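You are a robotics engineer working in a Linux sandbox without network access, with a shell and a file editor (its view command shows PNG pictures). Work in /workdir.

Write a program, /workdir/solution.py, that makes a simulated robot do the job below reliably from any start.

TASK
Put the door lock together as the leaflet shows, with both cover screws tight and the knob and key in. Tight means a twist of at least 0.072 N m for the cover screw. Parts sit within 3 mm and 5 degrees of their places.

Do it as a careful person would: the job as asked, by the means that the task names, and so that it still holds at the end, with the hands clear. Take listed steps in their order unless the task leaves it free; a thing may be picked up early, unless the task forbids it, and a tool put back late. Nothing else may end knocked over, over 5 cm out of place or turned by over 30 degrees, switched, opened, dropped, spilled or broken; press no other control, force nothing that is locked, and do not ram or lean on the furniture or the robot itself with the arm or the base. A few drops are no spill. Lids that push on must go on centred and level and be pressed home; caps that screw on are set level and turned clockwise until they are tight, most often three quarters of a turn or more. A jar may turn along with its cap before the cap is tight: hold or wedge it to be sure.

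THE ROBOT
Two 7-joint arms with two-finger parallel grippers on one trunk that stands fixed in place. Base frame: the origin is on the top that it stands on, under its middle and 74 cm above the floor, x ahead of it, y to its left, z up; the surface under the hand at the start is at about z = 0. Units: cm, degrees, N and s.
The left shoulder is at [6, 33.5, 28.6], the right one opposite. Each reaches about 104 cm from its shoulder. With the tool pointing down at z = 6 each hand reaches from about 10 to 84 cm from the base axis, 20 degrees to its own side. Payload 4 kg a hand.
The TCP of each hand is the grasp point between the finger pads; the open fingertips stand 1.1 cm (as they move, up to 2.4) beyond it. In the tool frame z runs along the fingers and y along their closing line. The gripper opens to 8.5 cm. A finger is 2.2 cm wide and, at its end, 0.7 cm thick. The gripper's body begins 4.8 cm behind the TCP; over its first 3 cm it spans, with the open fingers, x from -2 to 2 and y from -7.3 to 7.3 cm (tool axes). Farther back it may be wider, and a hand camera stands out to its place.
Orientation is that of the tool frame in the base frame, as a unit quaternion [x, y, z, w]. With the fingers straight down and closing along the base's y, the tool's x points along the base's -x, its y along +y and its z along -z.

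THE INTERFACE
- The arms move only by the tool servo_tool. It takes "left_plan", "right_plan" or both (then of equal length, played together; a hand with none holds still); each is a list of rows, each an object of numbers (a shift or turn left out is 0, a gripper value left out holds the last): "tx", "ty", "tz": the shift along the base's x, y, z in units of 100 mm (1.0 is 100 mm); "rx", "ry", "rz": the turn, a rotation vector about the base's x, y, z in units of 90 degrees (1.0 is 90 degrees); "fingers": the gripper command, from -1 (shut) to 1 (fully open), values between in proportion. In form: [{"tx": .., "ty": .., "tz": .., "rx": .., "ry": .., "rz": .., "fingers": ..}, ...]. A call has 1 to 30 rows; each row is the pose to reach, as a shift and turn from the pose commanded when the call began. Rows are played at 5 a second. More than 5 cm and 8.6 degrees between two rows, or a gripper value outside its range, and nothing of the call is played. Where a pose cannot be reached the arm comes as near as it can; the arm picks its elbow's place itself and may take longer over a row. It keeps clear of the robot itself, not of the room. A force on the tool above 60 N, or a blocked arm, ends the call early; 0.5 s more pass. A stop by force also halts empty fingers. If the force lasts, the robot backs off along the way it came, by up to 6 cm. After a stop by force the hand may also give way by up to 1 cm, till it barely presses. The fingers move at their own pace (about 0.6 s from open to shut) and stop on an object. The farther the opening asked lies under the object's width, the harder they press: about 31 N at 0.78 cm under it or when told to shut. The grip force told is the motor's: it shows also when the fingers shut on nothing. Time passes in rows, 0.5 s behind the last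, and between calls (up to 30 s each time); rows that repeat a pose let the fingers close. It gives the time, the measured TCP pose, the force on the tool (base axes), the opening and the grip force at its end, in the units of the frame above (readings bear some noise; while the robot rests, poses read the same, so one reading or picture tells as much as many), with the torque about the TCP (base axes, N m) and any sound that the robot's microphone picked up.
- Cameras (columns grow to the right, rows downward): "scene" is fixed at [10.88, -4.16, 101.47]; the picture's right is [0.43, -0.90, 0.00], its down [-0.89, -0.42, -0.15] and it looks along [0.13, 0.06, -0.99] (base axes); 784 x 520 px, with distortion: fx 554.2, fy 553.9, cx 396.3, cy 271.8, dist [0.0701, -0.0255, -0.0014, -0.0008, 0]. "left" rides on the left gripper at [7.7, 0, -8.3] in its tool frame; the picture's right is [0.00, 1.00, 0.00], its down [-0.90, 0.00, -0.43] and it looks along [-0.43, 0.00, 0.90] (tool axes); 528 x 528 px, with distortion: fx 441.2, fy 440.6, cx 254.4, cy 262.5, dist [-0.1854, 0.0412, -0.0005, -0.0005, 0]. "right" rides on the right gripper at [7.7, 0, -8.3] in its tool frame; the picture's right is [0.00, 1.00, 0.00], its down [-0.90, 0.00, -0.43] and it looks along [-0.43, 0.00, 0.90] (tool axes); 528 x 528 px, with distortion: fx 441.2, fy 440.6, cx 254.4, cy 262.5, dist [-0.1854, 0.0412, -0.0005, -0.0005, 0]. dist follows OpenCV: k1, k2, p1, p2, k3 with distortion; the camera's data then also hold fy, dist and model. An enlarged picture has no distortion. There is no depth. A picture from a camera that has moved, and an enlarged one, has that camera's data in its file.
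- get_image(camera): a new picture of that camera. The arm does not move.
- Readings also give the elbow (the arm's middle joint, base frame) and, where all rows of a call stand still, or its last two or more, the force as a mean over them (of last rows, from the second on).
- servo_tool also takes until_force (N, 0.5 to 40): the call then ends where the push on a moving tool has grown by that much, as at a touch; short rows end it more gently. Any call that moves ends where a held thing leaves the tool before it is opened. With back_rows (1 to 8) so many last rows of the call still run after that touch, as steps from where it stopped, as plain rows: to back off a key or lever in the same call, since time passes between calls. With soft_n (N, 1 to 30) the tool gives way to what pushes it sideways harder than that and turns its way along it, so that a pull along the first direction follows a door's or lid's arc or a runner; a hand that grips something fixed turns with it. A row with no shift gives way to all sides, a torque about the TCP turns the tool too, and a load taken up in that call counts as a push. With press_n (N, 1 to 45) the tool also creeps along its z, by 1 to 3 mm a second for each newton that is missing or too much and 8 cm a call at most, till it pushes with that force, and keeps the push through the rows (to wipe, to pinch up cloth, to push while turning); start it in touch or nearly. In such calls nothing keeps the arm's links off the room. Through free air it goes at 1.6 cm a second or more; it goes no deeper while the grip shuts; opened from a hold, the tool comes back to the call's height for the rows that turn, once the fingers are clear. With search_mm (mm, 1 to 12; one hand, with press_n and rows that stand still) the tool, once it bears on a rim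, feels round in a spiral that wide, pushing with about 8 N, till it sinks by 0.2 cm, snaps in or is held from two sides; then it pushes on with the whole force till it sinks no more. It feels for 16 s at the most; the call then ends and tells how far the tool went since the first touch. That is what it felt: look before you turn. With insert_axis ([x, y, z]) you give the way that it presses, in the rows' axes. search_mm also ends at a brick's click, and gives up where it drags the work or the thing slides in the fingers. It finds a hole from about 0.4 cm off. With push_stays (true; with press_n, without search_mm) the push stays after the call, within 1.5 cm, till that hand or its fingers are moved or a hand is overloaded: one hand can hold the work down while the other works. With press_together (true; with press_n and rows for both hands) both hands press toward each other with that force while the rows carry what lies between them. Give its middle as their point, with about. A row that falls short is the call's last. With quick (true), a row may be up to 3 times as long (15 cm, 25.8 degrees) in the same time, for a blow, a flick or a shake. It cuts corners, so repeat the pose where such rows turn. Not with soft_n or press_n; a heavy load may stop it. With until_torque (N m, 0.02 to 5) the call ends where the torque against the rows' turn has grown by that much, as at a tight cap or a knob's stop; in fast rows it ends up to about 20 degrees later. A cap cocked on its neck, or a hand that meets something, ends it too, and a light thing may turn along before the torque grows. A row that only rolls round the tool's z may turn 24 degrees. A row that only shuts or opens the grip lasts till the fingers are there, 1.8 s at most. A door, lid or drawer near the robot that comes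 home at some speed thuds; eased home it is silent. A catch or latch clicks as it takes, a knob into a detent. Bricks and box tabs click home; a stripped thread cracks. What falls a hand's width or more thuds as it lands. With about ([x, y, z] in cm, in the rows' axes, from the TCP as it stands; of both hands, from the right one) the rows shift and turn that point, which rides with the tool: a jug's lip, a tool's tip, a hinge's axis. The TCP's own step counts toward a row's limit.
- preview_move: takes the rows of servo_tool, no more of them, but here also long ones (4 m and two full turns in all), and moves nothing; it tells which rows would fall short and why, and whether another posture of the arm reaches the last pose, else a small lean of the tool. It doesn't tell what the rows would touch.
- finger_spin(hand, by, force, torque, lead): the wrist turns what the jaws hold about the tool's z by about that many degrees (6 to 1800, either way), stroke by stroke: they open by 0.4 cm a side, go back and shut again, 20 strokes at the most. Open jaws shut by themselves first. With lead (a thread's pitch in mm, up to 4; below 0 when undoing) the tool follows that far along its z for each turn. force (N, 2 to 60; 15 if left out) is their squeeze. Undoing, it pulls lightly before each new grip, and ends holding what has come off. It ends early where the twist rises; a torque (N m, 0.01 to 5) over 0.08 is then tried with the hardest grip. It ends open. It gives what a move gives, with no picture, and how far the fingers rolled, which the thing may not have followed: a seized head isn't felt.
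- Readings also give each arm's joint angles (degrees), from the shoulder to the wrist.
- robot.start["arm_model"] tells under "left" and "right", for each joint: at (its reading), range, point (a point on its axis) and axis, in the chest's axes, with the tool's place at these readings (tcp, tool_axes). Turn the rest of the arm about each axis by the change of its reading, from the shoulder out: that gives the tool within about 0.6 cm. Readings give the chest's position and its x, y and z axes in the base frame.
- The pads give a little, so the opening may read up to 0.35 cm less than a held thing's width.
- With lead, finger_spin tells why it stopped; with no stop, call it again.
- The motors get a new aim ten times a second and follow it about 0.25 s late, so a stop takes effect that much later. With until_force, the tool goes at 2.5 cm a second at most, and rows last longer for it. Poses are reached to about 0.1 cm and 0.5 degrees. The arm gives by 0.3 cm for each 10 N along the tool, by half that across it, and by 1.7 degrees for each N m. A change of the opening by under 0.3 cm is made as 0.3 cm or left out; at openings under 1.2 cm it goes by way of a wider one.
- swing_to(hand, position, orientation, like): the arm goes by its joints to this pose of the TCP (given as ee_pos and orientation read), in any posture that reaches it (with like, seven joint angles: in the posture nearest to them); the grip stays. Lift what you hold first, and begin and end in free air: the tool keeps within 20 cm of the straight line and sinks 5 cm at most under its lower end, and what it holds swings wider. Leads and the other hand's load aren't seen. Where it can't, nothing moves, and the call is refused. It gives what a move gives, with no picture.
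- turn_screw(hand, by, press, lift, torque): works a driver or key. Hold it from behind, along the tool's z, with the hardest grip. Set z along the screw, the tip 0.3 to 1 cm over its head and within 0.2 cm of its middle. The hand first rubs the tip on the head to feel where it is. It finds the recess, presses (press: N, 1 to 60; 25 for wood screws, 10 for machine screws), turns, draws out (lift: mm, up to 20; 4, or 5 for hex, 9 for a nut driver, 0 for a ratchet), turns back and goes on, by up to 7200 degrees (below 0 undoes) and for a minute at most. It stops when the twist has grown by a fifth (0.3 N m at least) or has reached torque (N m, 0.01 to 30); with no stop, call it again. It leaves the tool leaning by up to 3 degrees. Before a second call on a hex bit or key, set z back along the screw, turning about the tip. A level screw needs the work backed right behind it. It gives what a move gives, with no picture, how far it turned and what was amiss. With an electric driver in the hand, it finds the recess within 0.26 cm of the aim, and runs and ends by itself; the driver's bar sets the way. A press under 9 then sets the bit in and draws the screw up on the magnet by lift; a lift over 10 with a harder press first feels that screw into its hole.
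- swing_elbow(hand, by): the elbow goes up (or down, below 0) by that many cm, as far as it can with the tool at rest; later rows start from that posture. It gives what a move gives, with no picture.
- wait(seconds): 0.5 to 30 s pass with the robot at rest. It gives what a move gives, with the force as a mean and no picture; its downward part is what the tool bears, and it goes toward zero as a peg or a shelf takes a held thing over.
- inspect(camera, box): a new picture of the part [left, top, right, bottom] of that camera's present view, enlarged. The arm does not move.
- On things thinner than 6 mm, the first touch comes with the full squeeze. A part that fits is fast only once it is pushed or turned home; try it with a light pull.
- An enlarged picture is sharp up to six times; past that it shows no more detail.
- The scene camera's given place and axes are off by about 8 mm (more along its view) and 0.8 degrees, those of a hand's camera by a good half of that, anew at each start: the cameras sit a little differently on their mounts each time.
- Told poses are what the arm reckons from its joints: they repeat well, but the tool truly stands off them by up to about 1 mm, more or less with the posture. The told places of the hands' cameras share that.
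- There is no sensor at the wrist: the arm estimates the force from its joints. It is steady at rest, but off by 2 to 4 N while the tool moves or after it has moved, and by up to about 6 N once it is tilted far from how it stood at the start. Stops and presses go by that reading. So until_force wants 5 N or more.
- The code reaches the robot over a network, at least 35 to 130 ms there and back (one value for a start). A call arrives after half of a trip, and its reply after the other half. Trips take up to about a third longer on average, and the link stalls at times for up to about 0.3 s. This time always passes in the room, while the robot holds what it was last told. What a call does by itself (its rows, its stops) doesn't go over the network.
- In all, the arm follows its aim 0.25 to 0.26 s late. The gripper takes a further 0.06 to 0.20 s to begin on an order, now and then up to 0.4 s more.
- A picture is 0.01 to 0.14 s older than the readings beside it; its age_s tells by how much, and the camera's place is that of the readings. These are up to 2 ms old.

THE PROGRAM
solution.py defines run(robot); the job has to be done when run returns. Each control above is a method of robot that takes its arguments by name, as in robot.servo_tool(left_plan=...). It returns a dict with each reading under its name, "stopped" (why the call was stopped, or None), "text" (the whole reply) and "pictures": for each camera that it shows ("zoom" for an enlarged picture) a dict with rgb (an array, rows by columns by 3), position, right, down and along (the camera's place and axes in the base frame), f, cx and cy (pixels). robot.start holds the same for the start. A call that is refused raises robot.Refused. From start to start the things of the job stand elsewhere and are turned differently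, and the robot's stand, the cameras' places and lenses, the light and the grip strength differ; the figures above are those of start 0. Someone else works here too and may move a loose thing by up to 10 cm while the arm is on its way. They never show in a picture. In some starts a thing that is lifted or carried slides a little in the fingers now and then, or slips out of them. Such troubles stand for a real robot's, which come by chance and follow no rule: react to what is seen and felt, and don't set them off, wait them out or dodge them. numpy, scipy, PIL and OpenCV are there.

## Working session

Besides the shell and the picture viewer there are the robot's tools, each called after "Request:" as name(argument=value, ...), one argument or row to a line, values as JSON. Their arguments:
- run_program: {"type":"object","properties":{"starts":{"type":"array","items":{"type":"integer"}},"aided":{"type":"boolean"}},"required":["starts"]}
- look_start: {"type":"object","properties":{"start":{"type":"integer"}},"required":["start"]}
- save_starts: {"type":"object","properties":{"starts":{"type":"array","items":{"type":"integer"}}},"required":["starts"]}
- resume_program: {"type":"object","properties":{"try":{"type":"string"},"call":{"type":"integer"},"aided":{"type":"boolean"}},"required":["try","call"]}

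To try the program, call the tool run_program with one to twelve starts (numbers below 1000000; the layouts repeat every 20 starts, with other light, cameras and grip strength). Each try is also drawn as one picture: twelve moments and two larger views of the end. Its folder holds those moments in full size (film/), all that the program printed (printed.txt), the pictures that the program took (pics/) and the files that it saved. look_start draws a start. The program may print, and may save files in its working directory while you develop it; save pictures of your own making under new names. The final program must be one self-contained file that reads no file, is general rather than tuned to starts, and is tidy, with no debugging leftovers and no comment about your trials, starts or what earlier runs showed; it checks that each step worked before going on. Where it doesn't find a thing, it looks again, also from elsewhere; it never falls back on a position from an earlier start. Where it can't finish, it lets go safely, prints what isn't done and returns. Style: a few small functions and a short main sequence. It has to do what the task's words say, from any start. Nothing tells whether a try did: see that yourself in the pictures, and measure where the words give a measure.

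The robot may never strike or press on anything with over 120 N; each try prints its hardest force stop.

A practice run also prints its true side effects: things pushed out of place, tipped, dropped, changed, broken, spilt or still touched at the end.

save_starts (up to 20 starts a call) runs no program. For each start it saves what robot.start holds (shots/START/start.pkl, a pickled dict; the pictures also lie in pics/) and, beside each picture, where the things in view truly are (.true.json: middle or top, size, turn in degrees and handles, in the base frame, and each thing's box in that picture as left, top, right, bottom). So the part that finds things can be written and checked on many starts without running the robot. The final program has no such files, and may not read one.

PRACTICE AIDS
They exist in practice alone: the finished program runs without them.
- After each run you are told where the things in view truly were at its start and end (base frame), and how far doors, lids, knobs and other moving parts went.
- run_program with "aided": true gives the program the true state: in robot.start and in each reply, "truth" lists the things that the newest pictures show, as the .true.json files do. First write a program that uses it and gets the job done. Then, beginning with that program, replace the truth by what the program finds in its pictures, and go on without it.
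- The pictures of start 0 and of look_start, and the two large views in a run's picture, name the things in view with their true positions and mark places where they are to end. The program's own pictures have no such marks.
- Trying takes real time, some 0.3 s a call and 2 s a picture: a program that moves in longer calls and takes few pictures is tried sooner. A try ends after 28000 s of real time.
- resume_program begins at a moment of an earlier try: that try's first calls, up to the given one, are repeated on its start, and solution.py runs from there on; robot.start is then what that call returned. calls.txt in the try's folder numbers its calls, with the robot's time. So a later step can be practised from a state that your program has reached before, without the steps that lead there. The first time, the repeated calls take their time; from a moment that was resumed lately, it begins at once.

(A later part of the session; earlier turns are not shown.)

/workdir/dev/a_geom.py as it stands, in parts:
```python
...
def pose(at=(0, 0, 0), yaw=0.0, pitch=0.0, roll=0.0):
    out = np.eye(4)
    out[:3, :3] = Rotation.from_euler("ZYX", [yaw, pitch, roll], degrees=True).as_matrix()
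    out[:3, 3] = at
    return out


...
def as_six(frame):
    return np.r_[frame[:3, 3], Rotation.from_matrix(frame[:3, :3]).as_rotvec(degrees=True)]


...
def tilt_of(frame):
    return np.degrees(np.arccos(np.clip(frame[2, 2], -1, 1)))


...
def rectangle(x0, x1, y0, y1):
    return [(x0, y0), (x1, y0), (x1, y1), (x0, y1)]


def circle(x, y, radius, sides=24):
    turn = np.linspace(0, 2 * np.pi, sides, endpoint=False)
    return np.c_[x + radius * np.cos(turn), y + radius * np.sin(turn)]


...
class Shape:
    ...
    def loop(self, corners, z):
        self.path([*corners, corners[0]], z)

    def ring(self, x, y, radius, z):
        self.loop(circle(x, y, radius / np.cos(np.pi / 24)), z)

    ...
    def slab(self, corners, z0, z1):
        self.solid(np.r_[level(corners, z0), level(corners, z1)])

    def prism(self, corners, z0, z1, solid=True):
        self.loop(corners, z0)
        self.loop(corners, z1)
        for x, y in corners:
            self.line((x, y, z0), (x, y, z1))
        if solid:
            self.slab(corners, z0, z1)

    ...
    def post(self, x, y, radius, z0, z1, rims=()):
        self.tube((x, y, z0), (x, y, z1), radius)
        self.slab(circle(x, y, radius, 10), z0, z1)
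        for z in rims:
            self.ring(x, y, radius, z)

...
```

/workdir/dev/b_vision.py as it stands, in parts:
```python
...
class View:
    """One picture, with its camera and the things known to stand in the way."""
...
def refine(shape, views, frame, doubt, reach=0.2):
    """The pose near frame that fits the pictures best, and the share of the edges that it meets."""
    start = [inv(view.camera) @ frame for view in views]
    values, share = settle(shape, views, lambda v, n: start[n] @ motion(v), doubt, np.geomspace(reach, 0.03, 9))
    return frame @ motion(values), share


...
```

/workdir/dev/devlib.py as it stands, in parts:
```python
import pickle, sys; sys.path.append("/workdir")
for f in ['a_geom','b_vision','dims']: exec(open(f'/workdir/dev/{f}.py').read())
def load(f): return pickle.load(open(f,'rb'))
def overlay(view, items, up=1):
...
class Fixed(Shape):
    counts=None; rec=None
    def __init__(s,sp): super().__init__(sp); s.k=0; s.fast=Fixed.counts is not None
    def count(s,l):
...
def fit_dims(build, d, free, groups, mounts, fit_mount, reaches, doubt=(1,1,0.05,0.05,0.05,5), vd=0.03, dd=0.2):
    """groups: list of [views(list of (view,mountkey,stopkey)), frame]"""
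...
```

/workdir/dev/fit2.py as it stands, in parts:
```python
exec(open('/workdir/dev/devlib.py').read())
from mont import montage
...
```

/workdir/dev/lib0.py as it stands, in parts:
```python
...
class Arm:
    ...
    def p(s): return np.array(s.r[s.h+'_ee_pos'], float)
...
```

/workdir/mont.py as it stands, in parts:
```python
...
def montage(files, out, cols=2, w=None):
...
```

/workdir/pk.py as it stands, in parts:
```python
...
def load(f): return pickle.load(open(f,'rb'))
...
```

View /workdir/start0/pics/000_scene.png

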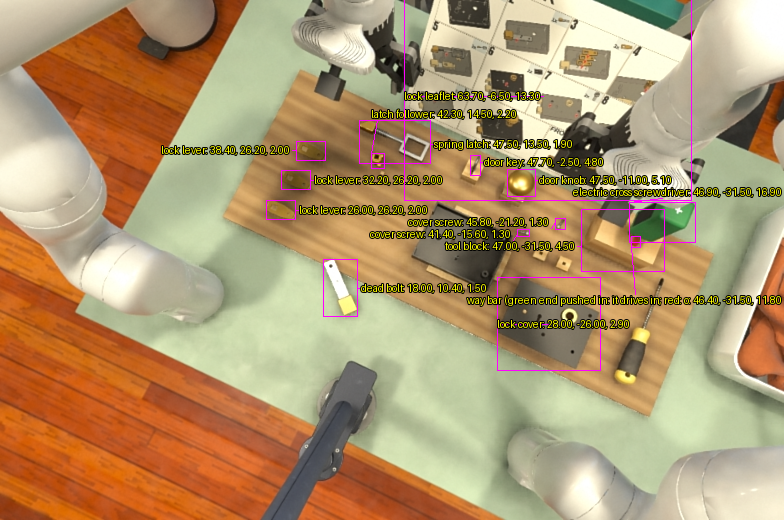

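```bash
cd /workdir && python3 - <<'E'
import pickle, json, numpy as np
np.set_printoptions(suppress=True,linewidth=200)
s=pickle.load(open('shots/0/start.pkl','rb'))
print(s.keys())
print(json.dumps(s['arm_model'])[:3000])
print(s['text'][:3000])
E
ls runs/005_start2 runs/004_start2; cat mont.py pk.py
```

```text
dict_keys(['stopped', 'text', 't', 'left_ee_pos', 'left_orientation', 'left_ft_force', 'left_wrist_torque', 'left_grip_width', 'left_grasp_force', 'left_joint angles', 'left_elbow', 'right_ee_pos', 'right_orientation', 'right_ft_force', 'right_wrist_torque', 'right_grip_width', 'right_grasp_force', 'right_joint angles', 'right_elbow', 'chest position', 'chest axes', 'pictures', 'arm_model'])
{"left": {"at": [2.9, 16.42, -29.13, 87.32, 8.05, 78.39, 147.31], "range": [[-175.0, 175.0], [-126.0, 126.0], [-175.0, 175.0], [2.0, 145.0], [-175.0, 175.0], [-117.0, 117.0], [-175.0, 175.0]], "point": [[6.0, 33.0, -12.83], [6.03, 33.54, 0.0], [12.0, 33.87, 20.18], [17.61, 33.03, 40.45], [34.47, 21.47, 36.33], [43.2, 15.86, 34.19], [43.17, 15.84, 17.45]], "axis": [[0.0, 0.0, -1.0], [0.0506, 0.9987, 0.0], [0.2823, -0.0143, 0.9592], [0.5105, 0.8488, -0.1376], [0.8245, -0.5286, -0.2019], [0.5397, 0.8419, -0.0004], [-0.0008, 0.0, -1.0]], "slides": [false, false, false, false, false, false, false], "tcp": [43.16, 15.84, 3.24], "tool_axes": [[-1.0, -0.0004, 0.0008], [-0.0004, 1.0, 0.0], [-0.0008, 0.0, -1.0]]}, "right": {"at": [-19.02, 19.17, -57.79, 85.18, 16.15, 84.36, 141.17], "range": [[-175.0, 175.0], [-126.0, 126.0], [-175.0, 175.0], [2.0, 145.0], [-175.0, 175.0], [-117.0, 117.0], [-175.0, 175.0]], "point": [[6.0, -33.0, -12.83], [5.82, -33.51, 0.0], [12.15, -36.36, 19.87], [18.31, -38.13, 39.92], [34.1, -24.62, 38.12], [42.3, -17.99, 37.11], [42.32, -17.93, 20.36]], "axis":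 [[0.0, 0.0, 1.0], [0.3258, 0.9454, 0.0], [-0.3105, 0.107, -0.9445], [-0.5818, 0.7644, 0.2779], [-0.7751, -0.6246, 0.0951], [-0.6274, 0.7787, 0.001], [-0.0019, -0.0028, 1.0]], "slides": [false, false, false, false, false, false, false], "tcp": [42.35, -17.89, 6.16], "tool_axes": [[-1.0, -0.0005, -0.0019], [-0.0005, 1.0, 0.0028], [0.0019, 0.0028, -1.0]]}}
t: 0.0
left_ee_pos: [43.18, 15.83, 31.82]
left_orientation: [0.0, 1.0, 0.0, 0.0]
left_ft_force: [0.0, 0.0, 0.0]
left_wrist_torque: [0.0, 0.0, 0.0]
left_grip_width: 8.51
left_grasp_force: 0.0
left_joint angles: [2.9, 16.4, -29.1, 87.3, 8.1, 78.4, 147.3]
left_elbow: [17.59, 33.0, 68.99]
right_ee_pos: [42.36, -17.9, 34.75]
right_orientation: [0.0, 1.0, 0.002, 0.001]
right_ft_force: [0.0, 0.0, 0.0]
right_wrist_torque: [0.0, 0.0, 0.0]
right_grip_width: 8.51
right_grasp_force: 0.1
right_joint angles: [-19.0, 19.2, -57.8, 85.2, 16.2, 84.4, 141.2]
right_elbow: [18.3, -38.09, 68.49]
chest position: [0.01, -0.01, 28.58]
chest axes: [[1.0, 0.0, 0.0], [0.0, 1.0, 0.0], [0.0, 0.0, 1.0]]
runs/004_start2:
bolt0.pkl
bolt0_z.pkl
bolt1.pkl
bolt1_z.pkl
bolt2.pkl
bolt2_z.pkl
calls.txt
case0.pkl
case0_0.pkl
case0_1.pkl
case0_2.pkl
case0_3.pkl
case1.pkl
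case1_0.pkl
case1_1.pkl
case1_2.pkl
case1_3.pkl
case2.pkl
case2_0.pkl
case2_1.pkl
case2_2.pkl
case2_3.pkl
case3.pkl
case3_0.pkl
case3_1.pkl
case3_2.pkl
case3_3.pkl
case4.pkl
case4_0.pkl
case4_1.pkl
case4_2.pkl
case4_3.pkl
film
film.png
foll0.pkl
foll0_z.pkl
foll1.pkl
foll1_z.pkl
foll2.pkl
foll2_z.pkl
key0.pkl
key0_z.pkl
key1.pkl
key1_z.pkl
key2.pkl
key2_z.pkl
knob0.pkl
knob0_z.pkl
knob1.pkl
knob1_z.pkl
knob2.pkl
knob2_z.pkl
latch0.pkl
latch0_z.pkl
latch1.pkl
latch1_z.pkl
latch2.pkl
latch2_z.pkl
lever0.pkl
lever0_z.pkl
lever1.pkl
lever1_z.pkl
lever2.pkl
lever2_z.pkl
pics
printed.txt
solution.py

runs/005_start2:
calls.txt
case0.pkl
case0_z.pkl
case1.pkl
case1_z.pkl
case2.pkl
case2_z.pkl
case3.pkl
case3_z.pkl
case4.pkl
case4_z.pkl
cover0.pkl
cover0_z.pkl
cover1.pkl
cover1_z.pkl
cover2.pkl
cover2_z.pkl
drv0.pkl
drv0_z.pkl
drv1.pkl
drv1_z.pkl
drv2.pkl
drv2_z.pkl
drvtop0.pkl
drvtop0_z.pkl
film
film.png
kblock0.pkl
kblock0_z.pkl
kblock1.pkl
kblock1_z.pkl
pics
printed.txt
screw0.pkl
screw0_z.pkl
screw1.pkl
screw1_z.pkl
solution.py
stand0.pkl
stand0_z.pkl
stand1.pkl
stand1_z.pkl
stand2.pkl
stand2_z.pkl
import sys, cv2, numpy as np
def montage(files, out, cols=2, w=None):
    ims=[cv2.imread(f) if isinstance(f,str) else f for f in files]
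    if w: ims=[cv2.resize(i,(w,int(i.shape[0]*w/i.shape[1])),interpolation=cv2.INTER_AREA) for i in ims]
    H=max(i.shape[0] for i in ims); W=max(i.shape[1] for i in ims)
    rows=(len(ims)+cols-1)//cols
    M=np.zeros((rows*H,cols*W,3),np.uint8)
    for k,i in enumerate(ims):
        M[(k//cols)*H:(k//cols)*H+i.shape[0],(k%cols)*W:(k%cols)*W+i.shape[1]]=i
        if isinstance(files[k],str): cv2.putText(M,files[k].split('/')[-1][:-4],((k%cols)*W+3,(k//cols)*H+14),0,0.45,(0,255,255),1)
    cv2.imwrite(out,M)
if __name__=='__main__':
    montage(sys.argv[4:],sys.argv[1],int(sys.argv[2]),int(sys.argv[3]) or None)
import sys, pickle, cv2, numpy as np
from mont import montage
def load(f): return pickle.load(open(f,'rb'))
if __name__=='__main__':
    ims=[]
    for f in sys.argv[4:]:
        im=cv2.cvtColor(load(f)['pic']['rgb'],cv2.COLOR_RGB2BGR)
        cv2.putText(im,f.split('/')[-1][:-4],(3,14),0,0.5,(0,255,255),1)
        ims.append(im)
    montage(ims,sys.argv[1],int(sys.argv[2]),int(sys.argv[3]) or None)
```

```bash
cd /workdir && python3 pk.py tmp/a.png 3 520 runs/005_start2/{drv0_z,drv1_z,drv2_z,drvtop0_z,screw0_z,screw1_z,stand0_z,stand1_z,stand2_z}.pkl
```

```text
(no output)
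```

View /workdir/tmp/a.png

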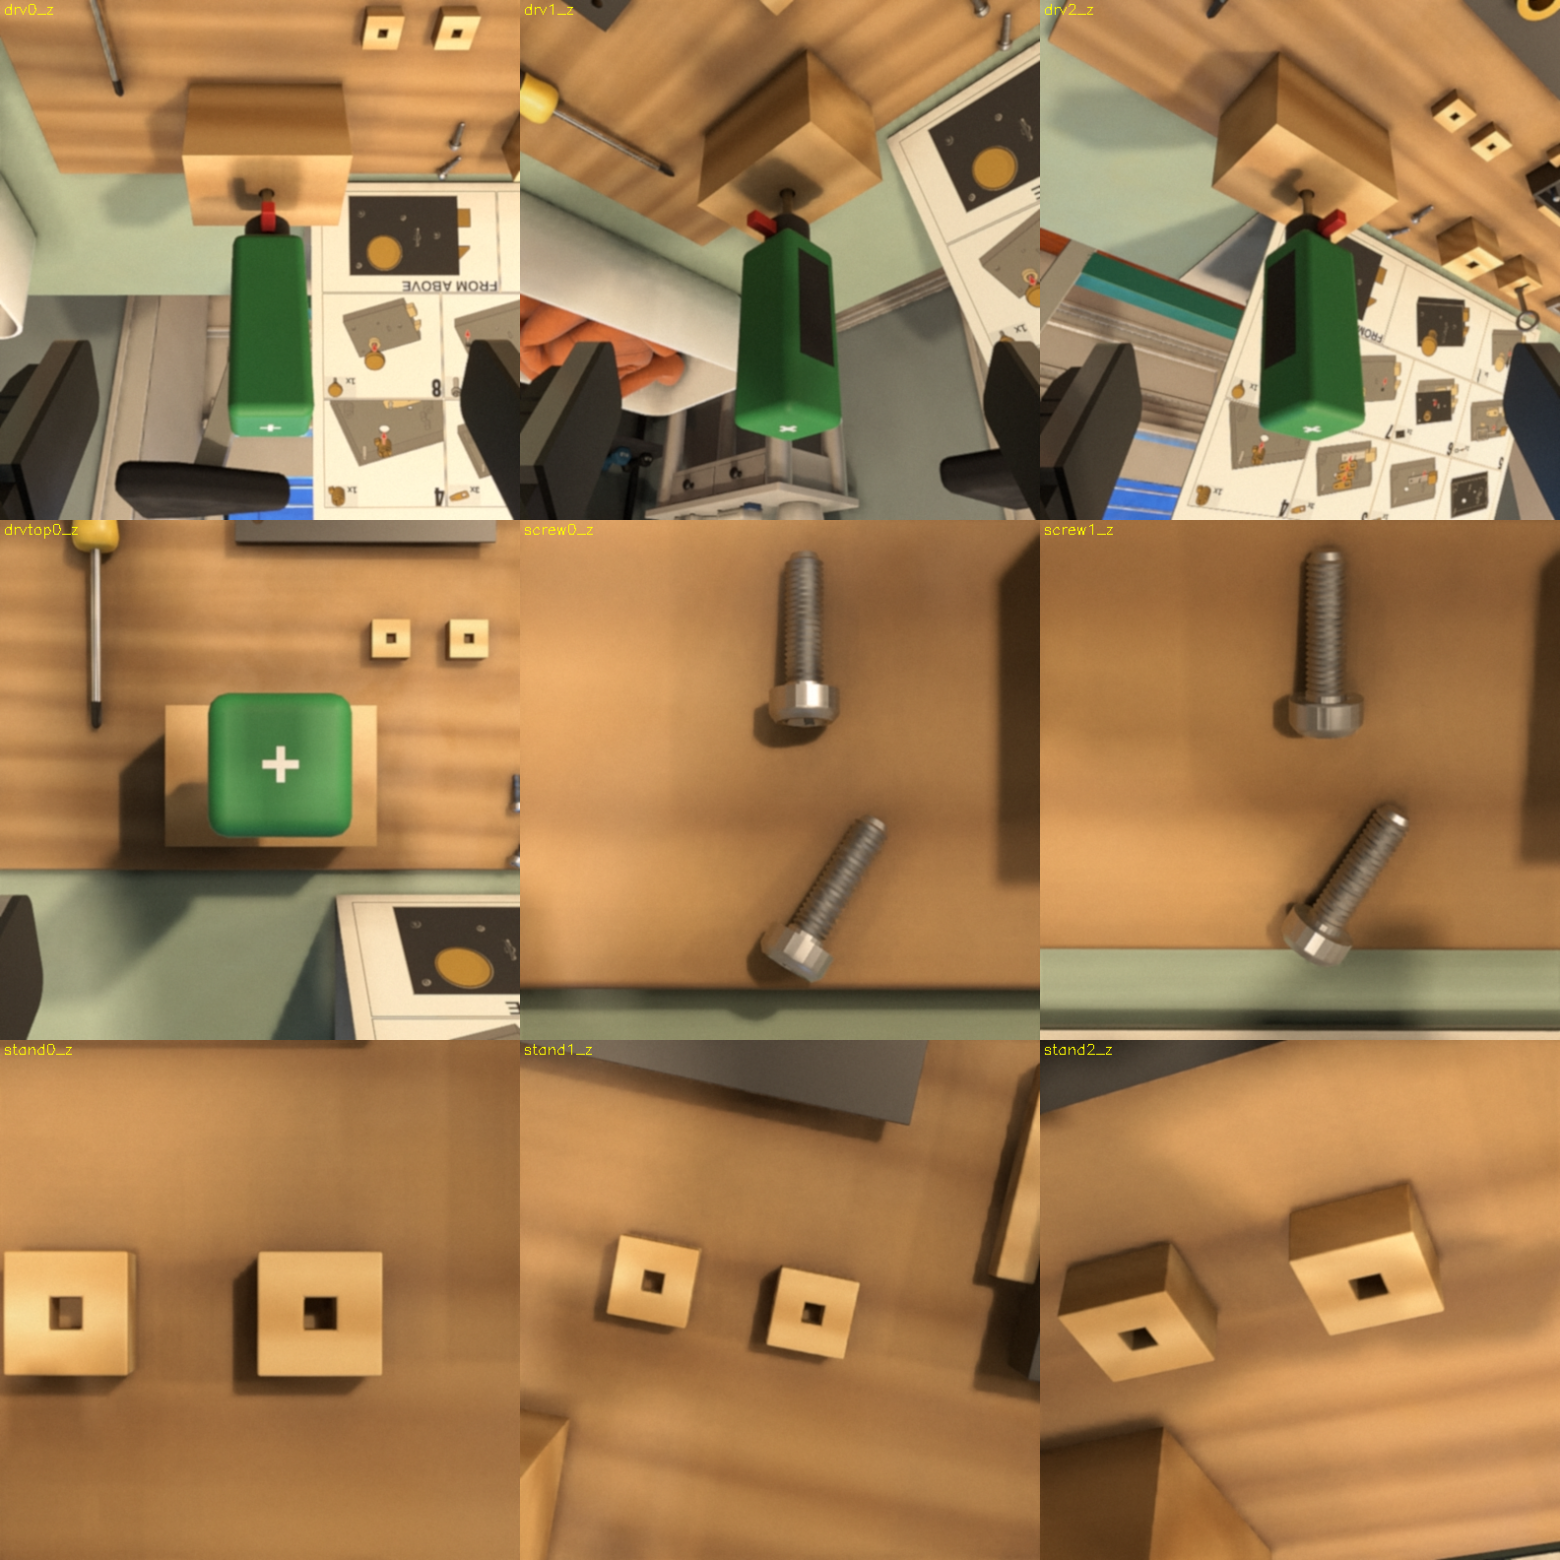

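```bash
cd /workdir
cat > dev/devlib.py.new <<'E'
E
rm dev/devlib.py.new
python3 - <<'E'
import re
s=open('/workdir/dev/devlib.py').read()
s=s.replace("['a_geom','b_vision','dims']","['a_geom','b_vision','c_shapes','dims']")
s=s.replace("def __init__(s,sp): super().__init__(sp)","def __init__(s,sp,h=1.0): super().__init__(sp,h)")
open('/workdir/dev/devlib.py','w').write(s)
E
cat > dev/dims.py <<'E'
PIXEL_MIDDLE = 0.0
def p_cover(d,S):
    s=S(0.25,0.3); t=d['t']
    s.prism(rectangle(-5.5,5.5,-7.5,7.5),0,t)
    for k,h in zip('abpc',[*SCREW_HOLES,PIVOT,CORNER_PIN]): s.ring(*h,d[k+'r'],t)
    s.post(*HUB,d['fR'],t,d['fz'],rims=[t,d['fz']]); s.ring(*HUB,d['fr'],d['fz'])
    a=np.radians(np.linspace(-140,140,15))
    s.loop([*np.c_[.3+d['kr']*np.cos(a),1.8+d['kr']*np.sin(a)],(d['k0'],1.8+d['kw']),(d['k0'],1.8-d['kw'])],t)
    return s
P_COVER=dict(t=.2,ar=.3,br=.3,pr=.3,cr=.3,fR=1.3,fr=.75,fz=1.4,kr=.36,k0=-.9,kw=.22)
def p_screw(d,S):
    s=S(0.06,.35)
    s.post(0,0,d['r'],.1,d['L']); s.ring(0,0,d['r0'],0)
    s.post(0,0,d['R'],d['L'],d['h1'],rims=[d['L'],d['h1']]); s.ring(0,0,d['R1'],d['h2']); s.slab(circle(0,0,d['R1'],10),d['h1'],d['h2'])
    return s
P_SCREW=dict(r0=.16,r=.25,L=1.8,R=.45,h1=2.1,R1=.33,h2=2.2)
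def p_stands(d,S):
    s=S(0.15,1.2)
    for y in (-d['y'],d['y']):
        s.prism(rectangle(-d['w'],d['w'],y-d['w'],y+d['w']),0,d['h']); s.loop(rectangle(-d['q'],d['q'],y-d['q'],y+d['q']),d['h'])
    return s
P_STANDS=dict(y=2,w=1,q=.28,h=1.2)
E
cat dev/fit2.py; python3 - <<'E'
import pickle,numpy as np
np.set_printoptions(suppress=True,linewidth=200,precision=2)
for k in range(20):
    s=pickle.load(open(f'/workdir/shots/{k}/start.pkl','rb')); p=s['pictures']['scene']
    print(k,np.array(p['position']),np.array(p['along']),round(p['f']),p['rgb'].shape[:2],round(s['pictures']['left']['f']),s['pictures']['left']['rgb'].shape[:2],s['chest position'], np.array(s['arm_model']['left']['point'][1]))
E
```

```text
exec(open('/workdir/dev/devlib.py').read())
from mont import montage
mounts=load('tmp/mounts2.pkl')
def at(c,yaw,off): return pose((c[0],c[1],c[2]),yaw+90)@shift(*off)
jobs=[('bolt',bolt_shape,BOLT,'L',at((25.6,14.7,1.05),-130,(0,-4.1,0)),['y0'],3),
('lever',lever_shape,LEVER,'L',at((32.2,31.2,1.85),-90,(0,-1.65,0)),[],3),
('foll',foll_shape,FOLL,'L',at((47.8,29.4,1.05),-110,(0,0,0)),[],3),
('latch',latch_shape,LATCH,'L',at((47.5,18.5,1.05),-90,(0,-4.35,0)),[],3),
('cover',cover_shape,COVER,'R',at((28,-21,2.23),-90,(0,0,0)),['t'],3),
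('knob',knob_shape,KNOB,'L',at((36.8,14.1,1.05),166,(0,0,0)),[],3),
('key',key_shape,KEY,'L',at((47.7,2.5,1.25),-90,(0,0,0)),[],3)]
ims=[]
for name,build,D,m,F,fixed,n in jobs:
    if len(sys.argv)>1 and name not in sys.argv: continue
    print('==',name)
    R='004' if m=='L' else '005'
    vs=[(View(load(f'runs/{R}_start2/{name}{k}_z.pkl')['pic'],mounts[m]),m,f'{name}{k}') for k in range(n)]
    g=[[vs,F]]
    d=fit_dims(build,D,[k for k in D if k not in fixed or k=='y0'],g,mounts,False,[.25,.2,.2,.15,.15,.12,.1,.1,.08,.06,.05,.04,.03,.03,.03],doubt=(.2,.2,.03,.05,.05,1))
    sh=build(d,Shape)
    ims+=[overlay(v[0],[(sh,g[0][1])]) for v in vs[1:]]
montage(ims,'tmp/a.png',4,396)
0 [ 10.88  -4.16 101.47] [ 0.13  0.06 -0.99] 554 (520, 784) 441 (528, 528) [0.01, -0.01, 28.58] [ 6.03 33.54  0.  ]
1 [ -1.28   6.2  108.3 ] [ 0.21 -0.04 -0.98] 579 (520, 784) 441 (528, 528) [0.01, 0.01, 28.6] [ 5.68 33.43  0.  ]
2 [14.52 18.86 98.85] [ 0.13 -0.22 -0.97] 620 (520, 784) 441 (528, 528) [-0.0, -0.02, 28.57] [ 5.65 33.41  0.  ]
3 [  9.35 -23.86  98.61] [ 0.21  0.21 -0.96] 523 (520, 784) 441 (528, 528) [-0.02, -0.0, 28.58] [ 6.16 33.51  0.  ]
4 [ -6.5   -6.94 100.02] [ 0.29  0.03 -0.96] 522 (520, 784) 441 (528, 528) [0.0, 0.02, 28.57] [ 5.94 33.53  0.  ]
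5 [  7.85 -15.13  99.54] [ 0.17  0.15 -0.98] 538 (520, 784) 441 (528, 528) [-0.0, 0.0, 28.58] [ 6.23 33.49  0.  ]
6 [ 5.57 11.58 97.34] [ 0.22 -0.12 -0.97] 578 (520, 784) 441 (528, 528) [0.0, -0.01, 28.58] [ 6.39 32.63  0.  ]
7 [-1.83  6.36 96.5 ] [ 0.31 -0.09 -0.95] 586 (520, 784) 441 (528, 528) [0.01, -0.02, 28.58] [ 5.98 33.54  0.  ]
8 [-10.92  22.13 101.5 ] [ 0.35 -0.26 -0.9 ] 592 (520, 784) 441 (528, 528) [-0.03, 0.0, 28.58] [ 6.22 33.49  0.  ]
9 [ 4.58 21.26 99.68] [ 0.16 -0.15 -0.98] 674 (520, 784) 441 (528, 528) [-0.01, 0.02, 28.57] [ 6.52 32.85  0.  ]
10 [-5.11 -4.05 99.23] [ 0.36 -0.   -0.93] 644 (520, 784) 441 (528, 528) [-0.01, 0.0, 28.57] [ 6.2 33.5  0. ]
11 [  0.37  21.88 102.01] [ 0.3  -0.21 -0.93] 544 (520, 784) 441 (528, 528) [0.01, 0.0, 28.55] [ 5.59 33.35  0.  ]
12 [-11.31  35.6   87.89] [ 0.45 -0.48 -0.75] 654 (520, 784) 441 (528, 528) [-0.01, 0.0, 28.57] [ 6.2 33.5  0. ]
13 [  8.79  22.98 100.76] [ 0.13 -0.25 -0.96] 566 (520, 784) 441 (528, 528) [0.01, -0.01, 28.57] [ 5.74 33.47  0.  ]
14 [ -7.71 -11.34  96.85] [ 0.36  0.03 -0.93] 573 (520, 784) 441 (528, 528) [0.0, -0.0, 28.58] [ 6.07 33.53  0.  ]
15 [  0.32 -11.24  98.  ] [ 0.29  0.16 -0.94] 491 (520, 784) 441 (528, 528) [0.02, -0.02, 28.59] [ 5.57 33.32  0.  ]
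16 [ -7.16  -3.03 140.04] [ 0.23  0.03 -0.97] 709 (520, 784) 441 (528, 528) [-0.01, 0.01, 28.58] [ 5.84 33.51  0.  ]
17 [ -2.86   5.79 101.5 ] [ 0.34 -0.1  -0.93] 650 (520, 784) 441 (528, 528) [0.01, -0.0, 28.58] [ 6.01 33.54  0.  ]
18 [11.32  2.24 99.87] [ 0.13 -0.03 -0.99] 543 (520, 784) 441 (528, 528) [-0.0, 0.01, 28.57] [ 5.82 33.5   0.  ]
19 [ -8.48  -0.75 105.23] [ 0.36  0.06 -0.93] 608 (520, 784) 441 (528, 528) [-0.0, 0.02, 28.58] [ 6.2 33.5  0. ]
```

```bash
cd /workdir && cat > dev/fit3.py <<'E'
exec(open('/workdir/dev/devlib.py').read())
from mont import montage
mounts=load('tmp/mounts2.pkl')
tr=load('runs/005_start2/screw0_z.pkl')['truth']
for t in tr:
    if 'screw' in t['name']: print(t)
def V(name,n): return [(View(load(f'runs/005_start2/{name}{k}_z.pkl')['pic'],mounts['R']),'R',f'{name}{k}') for k in range(n)]
R=[.25,.2,.2,.15,.15,.12,.1,.1,.08,.06,.05,.04,.03,.03,.03]
ims=[]
for name,build,D,F,n in [('cover',p_cover,P_COVER,pose((28,-21,2.23)),3),('stand',p_stands,P_STANDS,pose((38.5,-18,1.03)),3)]:
    vs=V(name,n); g=[[vs,F]]
    d=fit_dims(build,D,list(D),g,mounts,False,R,doubt=(.2,.2,.03,.05,.05,1))
    ims+=[overlay(v[0],[(build(d,Shape),g[0][1])]) for v in vs[1:]]
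vs=V('screw',2); g=[]
sh=p_screw(P_SCREW,Shape)
class Lying(Shape): pass
lie=pose((-1.1,0,.17),pitch=82.5)
for t in tr:
    if t['name']=='cover screw':
        best=(None,0)
        for yaw in range(0,360,10):
            F=pose((*t['centre'][:2],1.03),yaw)@lie
            r=refine(sh,[v[0] for v in vs],F,(.2,.2,.2,5,5,.01),.25)
            best=max(best,r,key=lambda x:x[1])
        print(best[1],as_six(best[0])); g.append([vs,best[0]])
d=fit_dims(p_screw,P_SCREW,list(P_SCREW),g,mounts,False,R[5:],doubt=(.2,.2,.2,3,3,.01),dd=.05)
for x in g: print(tilt_of(x[1]))
ims+=[overlay(v[0],[(p_screw(d,Shape),x[1]) for x in g]) for v in vs]
montage(ims,'tmp/a.png',3,520)
E
python3 dev/fit3.py
```

```text
Traceback (most recent call last):
  File "/workdir/dev/fit3.py", line 5, in <module>
    for t in tr:
             ^^
TypeError: 'NoneType' object is not iterable
```

View /workdir/tmp/a.png

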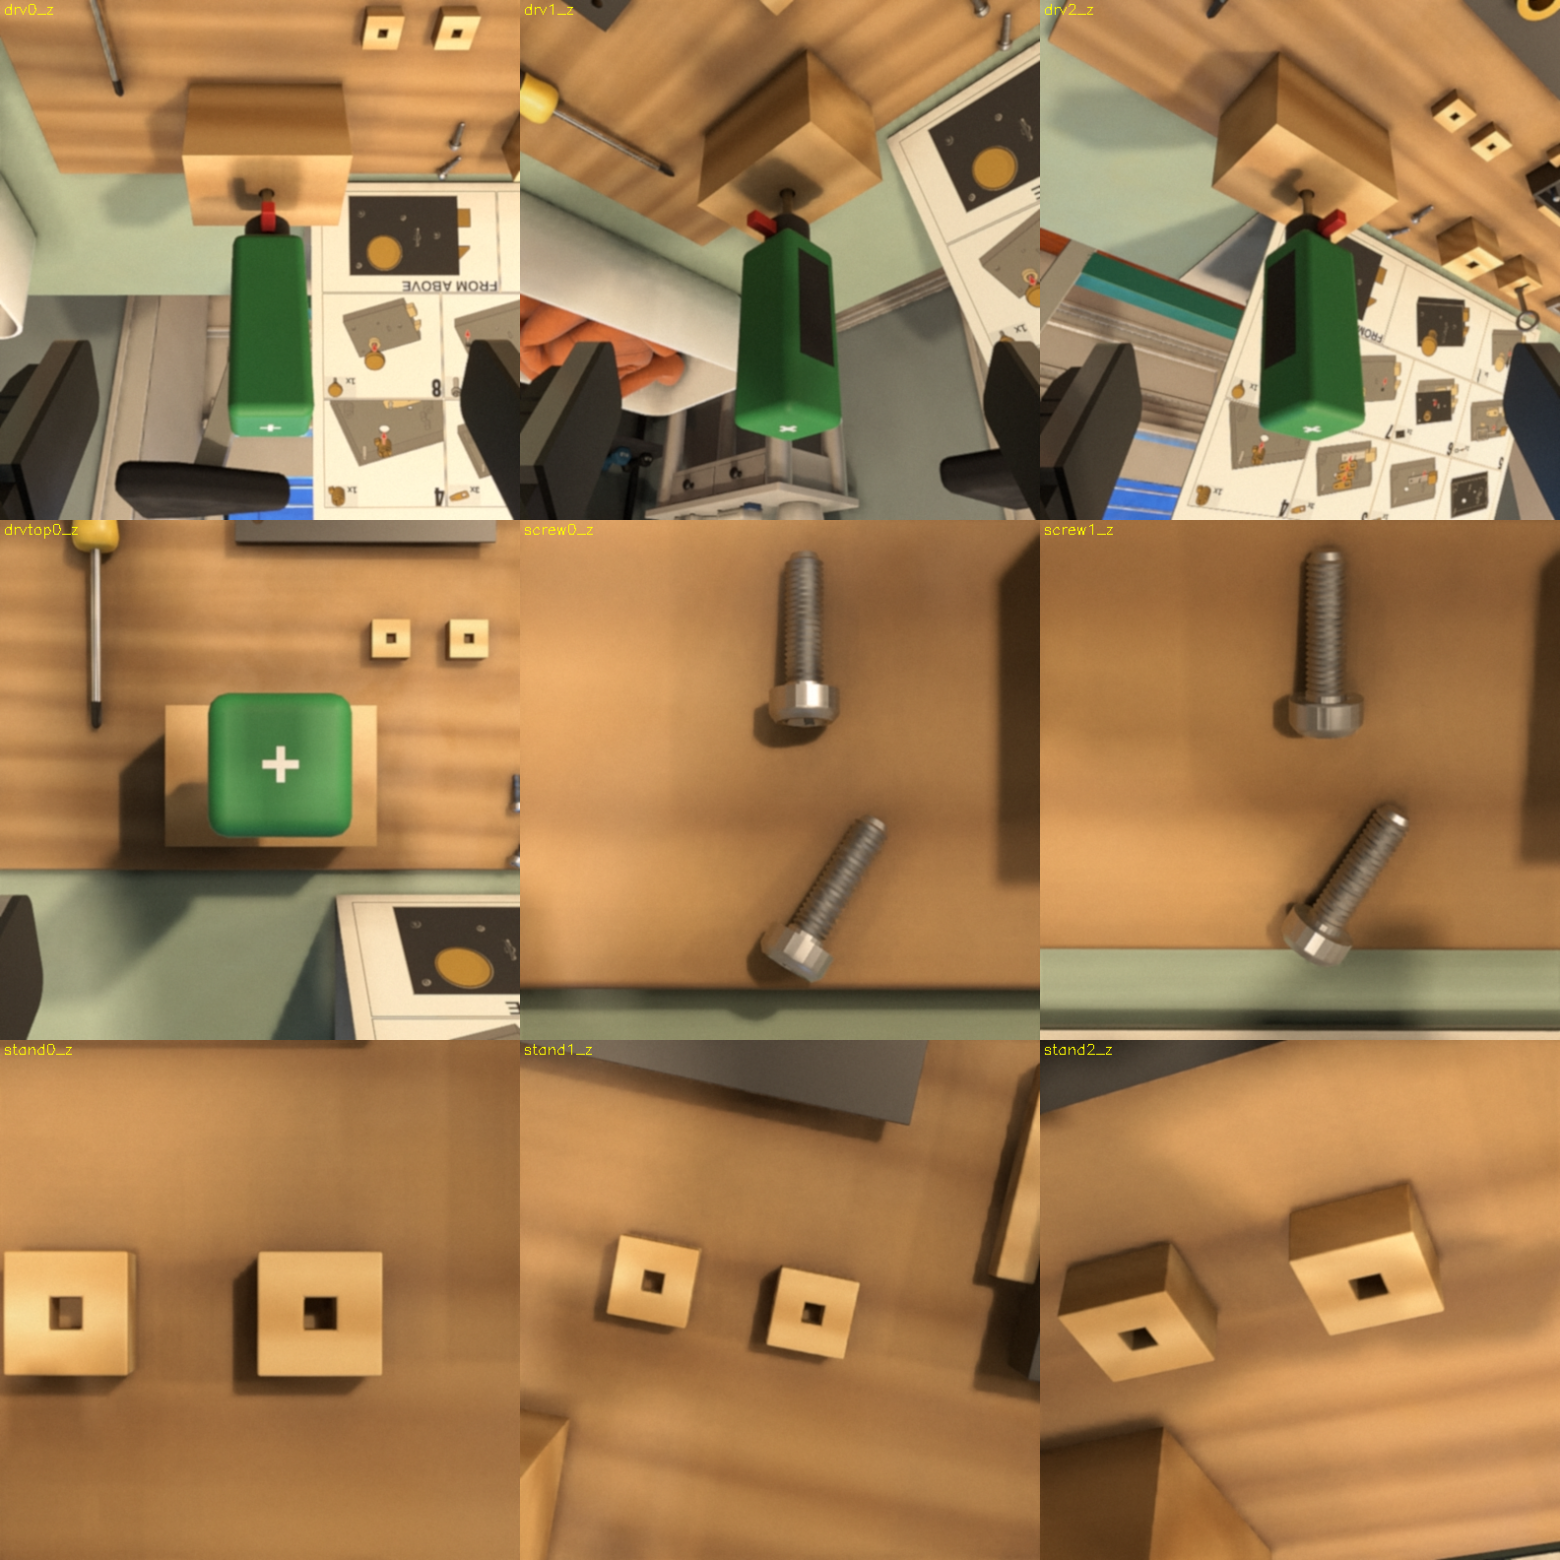

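```bash
cd /workdir && cat >> dev/devlib.py <<'E'
import json, glob
def truths(k):
    out={}
    for f in glob.glob(f'/workdir/shots/{k%20}/pics/*.true.json'):
        j=json.load(open(f))
        for t in (j if isinstance(j,list) else j['things']): out[(t['name'],tuple(t.get('centre',t.get('top',[0]))))]=t
    return list(out.values())
E
sed -i "s|^tr=load.*|tr=truths(2)|" dev/fit3.py && python3 dev/fit3.py
```

```text
{'name': 'cover screw', 'centre': [51.2, -11.6, 1.3], 'size': [0.9, 0.9, 2.2], 'yaw': 86.0, 'tilt': 82, 'foot_top_z': [0.6, 2.0]}
{'name': 'cover screw', 'centre': [47.9, -11.9, 1.3], 'size': [0.9, 0.9, 2.2], 'yaw': -117.0, 'tilt': 82, 'foot_top_z': [0.6, 2.0]}
{'name': 'electric cross screwdriver', 'centre': [46.9, -26.5, 16.9], 'size': [4.2, 4.2, 13.4], 'yaw': -90.0, 'tilt': 0, 'foot_top_z': [10.2, 23.6]}
{'name': 'electric cross screwdriver shaft', 'centre': [47.0, -26.5, 6.5], 'moves': 'turns', 'axis': [-0.01, 0.0, 1.0], 'pivot': [47.0, -26.5, 1.6], 'now': 0.0, 'shut_open': [0.0, 360.0]}
t=0.233(14) ar=0.330(11) br=0.295(7) pr=0.292(7) cr=0.296(9) fR=1.291(7) fr=0.725(7) fz=1.354(18) kr=0.342(9) k0=-0.882(25) kw=0.207(21)
pose [ 28.008 -20.956   2.26   -0.044   0.009   0.061]
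   cover0 [ 0.013 -0.007  0.044  0.012  0.02  -0.006]
   cover1 [ 0.021  0.014  0.001 -0.029  0.047  0.013]
   cover2 [-0.026  0.023  0.019 -0.034 -0.011  0.042]
median res [0.26 0.18 0.13]
y=2.034(14) w=0.874(7) q=0.285(15) h=1.160(39)
pose [ 38.533 -17.996   1.026   0.      0.      0.062]
   stand0 [-0.003  0.001  0.001 -0.002 -0.004 -0.   ]
   stand1 [ 0.002 -0.007 -0.     0.013  0.003  0.002]
   stand2 [ 0.004  0.006 -0.    -0.009  0.005 -0.001]
median res [0.18 0.4  0.51]
0.6349206349206349 [ 50.27980013 -10.95158884   1.12707849  23.12043391  78.17917766 -26.64949606]
0.6430868167202572 [ 46.82166675 -11.99380176   1.17892836  -2.86017525  81.41826606   2.50830537]
r0=0.166(16) r=0.250(3) L=1.803(9) R=0.461(4) h1=2.095(10) R1=0.362(10) h2=2.213(11)
pose [ 50.265 -10.933   1.194  23.114  79.103 -26.298]
pose [ 46.817 -11.981   1.167  -2.563  82.11    2.222]
   screw0 [ 0.009  0.002  0.002 -0.006  0.011 -0.003]
   screw1 [-0.01  -0.001 -0.001  0.004 -0.013  0.003]
median res [0.61 0.3  1.18 0.85]
81.50412596773847
82.1434056137907
```

View /workdir/tmp/a.png

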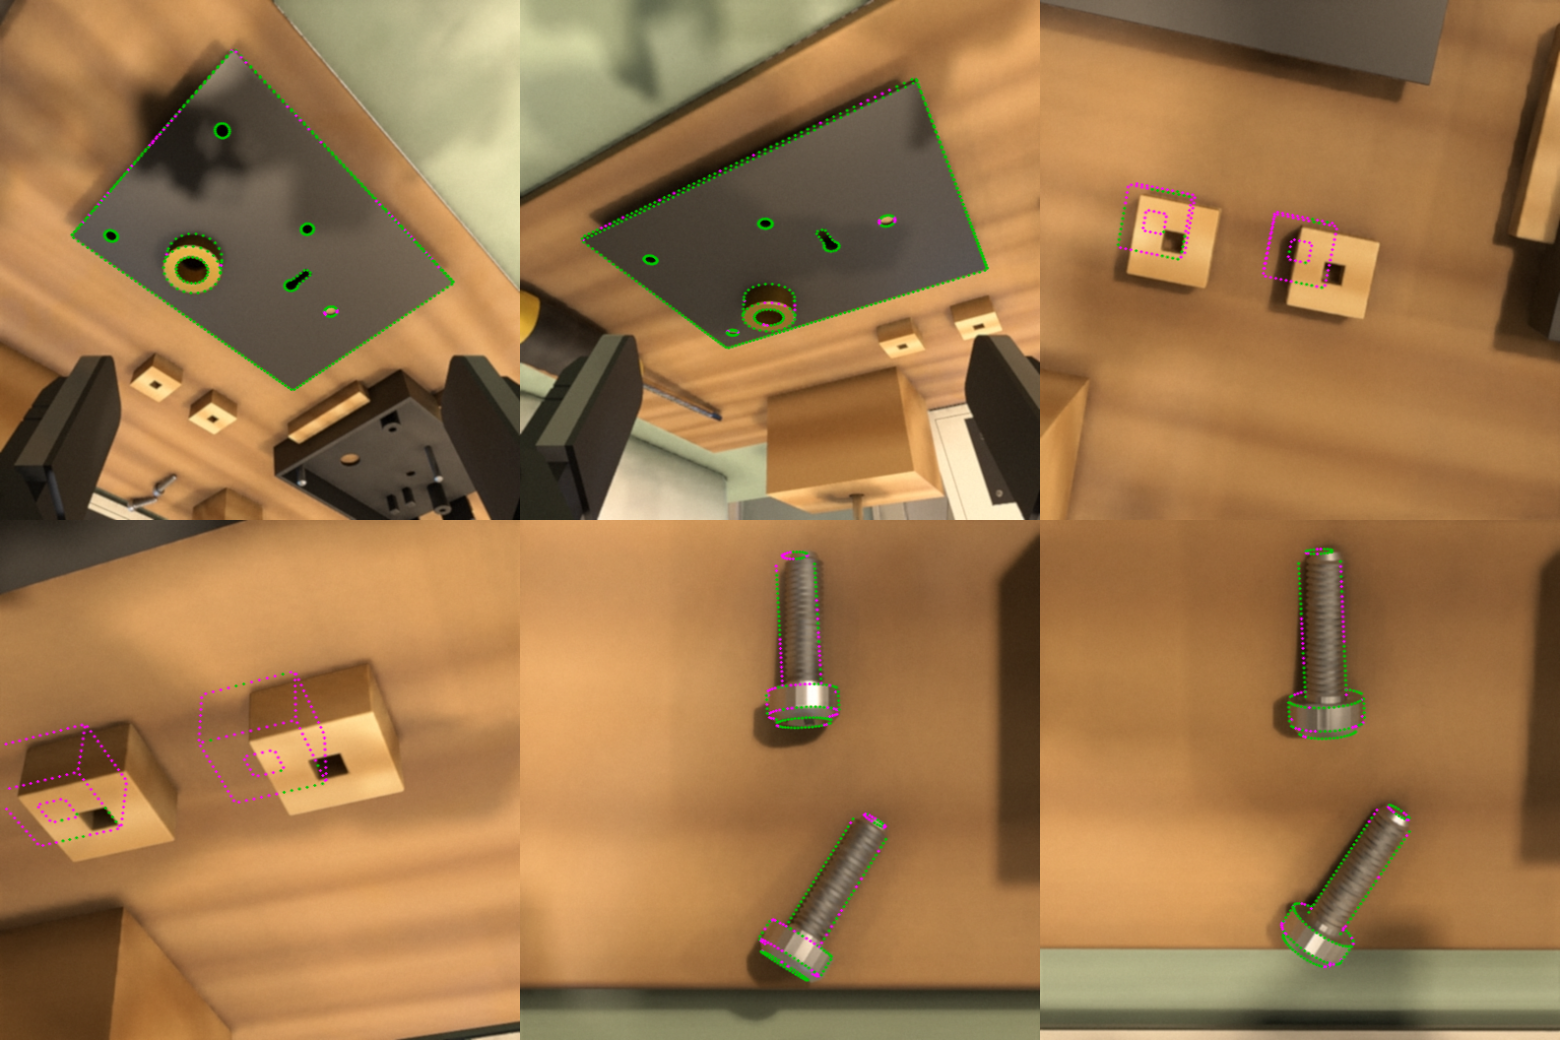

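```bash
cd /workdir && cat >> dev/dims.py <<'E'
def p_block(d,S):
    s=S(0.2,1.2); s.prism(rectangle(-d['a'],d['a'],-d['b'],d['b']),0,d['h']); return s
def p_chocks(d,S):
    s=S(0.2,1.2)
    for sg in (-1,1):
        a,b=sorted([sg*d['x0'],sg*d['x1']]); s.prism(rectangle(a,b,-d['ly'],d['ly']),0,d['h'])
    s.prism(rectangle(-d['lx'],d['lx'],-d['y1'],-d['y0']),0,d['h'])
    s.prism(rectangle(d['p0'],d['p1'],d['y0'],d['y1']),0,d['h'])
    s.slab(rectangle(-5.5,5.5,-7.5,7.5),0,2.3)
    return s
E
cat > dev/fit4.py <<'E'
exec(open('/workdir/dev/devlib.py').read())
from mont import montage
mounts=load('tmp/mounts2.pkl')
def V(name,ks,run='005',m='R',suf='_z'): return [(View(load(f'runs/{run}_start2/{name}{k}{suf}.pkl')['pic'],mounts[m]),m,f'{name}{k}') for k in ks]
R=[.4,.3,.25,.2,.2,.15,.15,.12,.1,.1,.08,.06,.05,.04,.03,.03,.03]
ims=[]
for name,build,D,F,vs,db in [('stand',p_stands,P_STANDS,pose((39,-17.3,1.03)),V('stand',range(3)),.2),
   ('chocks',p_chocks,dict(x0=5.55,x1=6.4,ly=3.8,h=1.0,lx=2.8,y0=7.55,y1=8.4,p0=-.9,p1=.9),pose((34,-1.46,1.04)),V('case',range(5),suf=''),.02),
   ('tool',p_block,dict(a=3.5,b=5.25,h=7),pose((47,-26.5,1.03)),V('drv',range(3))+V('drvtop',[0]),.1),
   ('holder',p_block,dict(a=1.85,b=1.85,h=3.6),pose((47.5,-6,1.03)),V('kblock',range(2)),.1)]:
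    g=[[vs,F]]
    d=fit_dims(build,D,list(D),g,mounts,False,R,doubt=(db,db,.01,.05,.05,.1))
    ims+=[overlay(v[0],[(build(d,Shape),g[0][1])]) for v in vs[-2:]]
montage(ims,'tmp/a.png',4,396)
E
python3 dev/fit4.py | grep -v '^   '
```

```text
y=2.021(4) w=1.094(2) q=0.290(4) h=1.264(9)
pose [ 38.958 -17.395   1.026  -0.02   -0.002   0.078]
median res [0.17 0.19 0.15]
x0=5.559(19) x1=6.673(23) ly=4.039(20) h=0.581(67) lx=2.861(27) y0=7.580(24) y1=8.550(45) p0=-0.782(41) p1=1.062(43)
pose [33.998 -1.459  1.04  -0.003 -0.004  0.019]
median res [0.54 1.74 0.14 0.31 0.39]
a=3.506(6) b=5.254(6) h=7.009(18)
pose [ 46.988 -26.49    1.027  -0.025  -0.01    0.071]
median res [0.12 0.16 0.11 0.13]
a=2.010(5) b=2.006(4) h=3.522(30)
pose [47.488 -5.947  1.03   0.001 -0.005  0.046]
median res [0.08 0.14]
```

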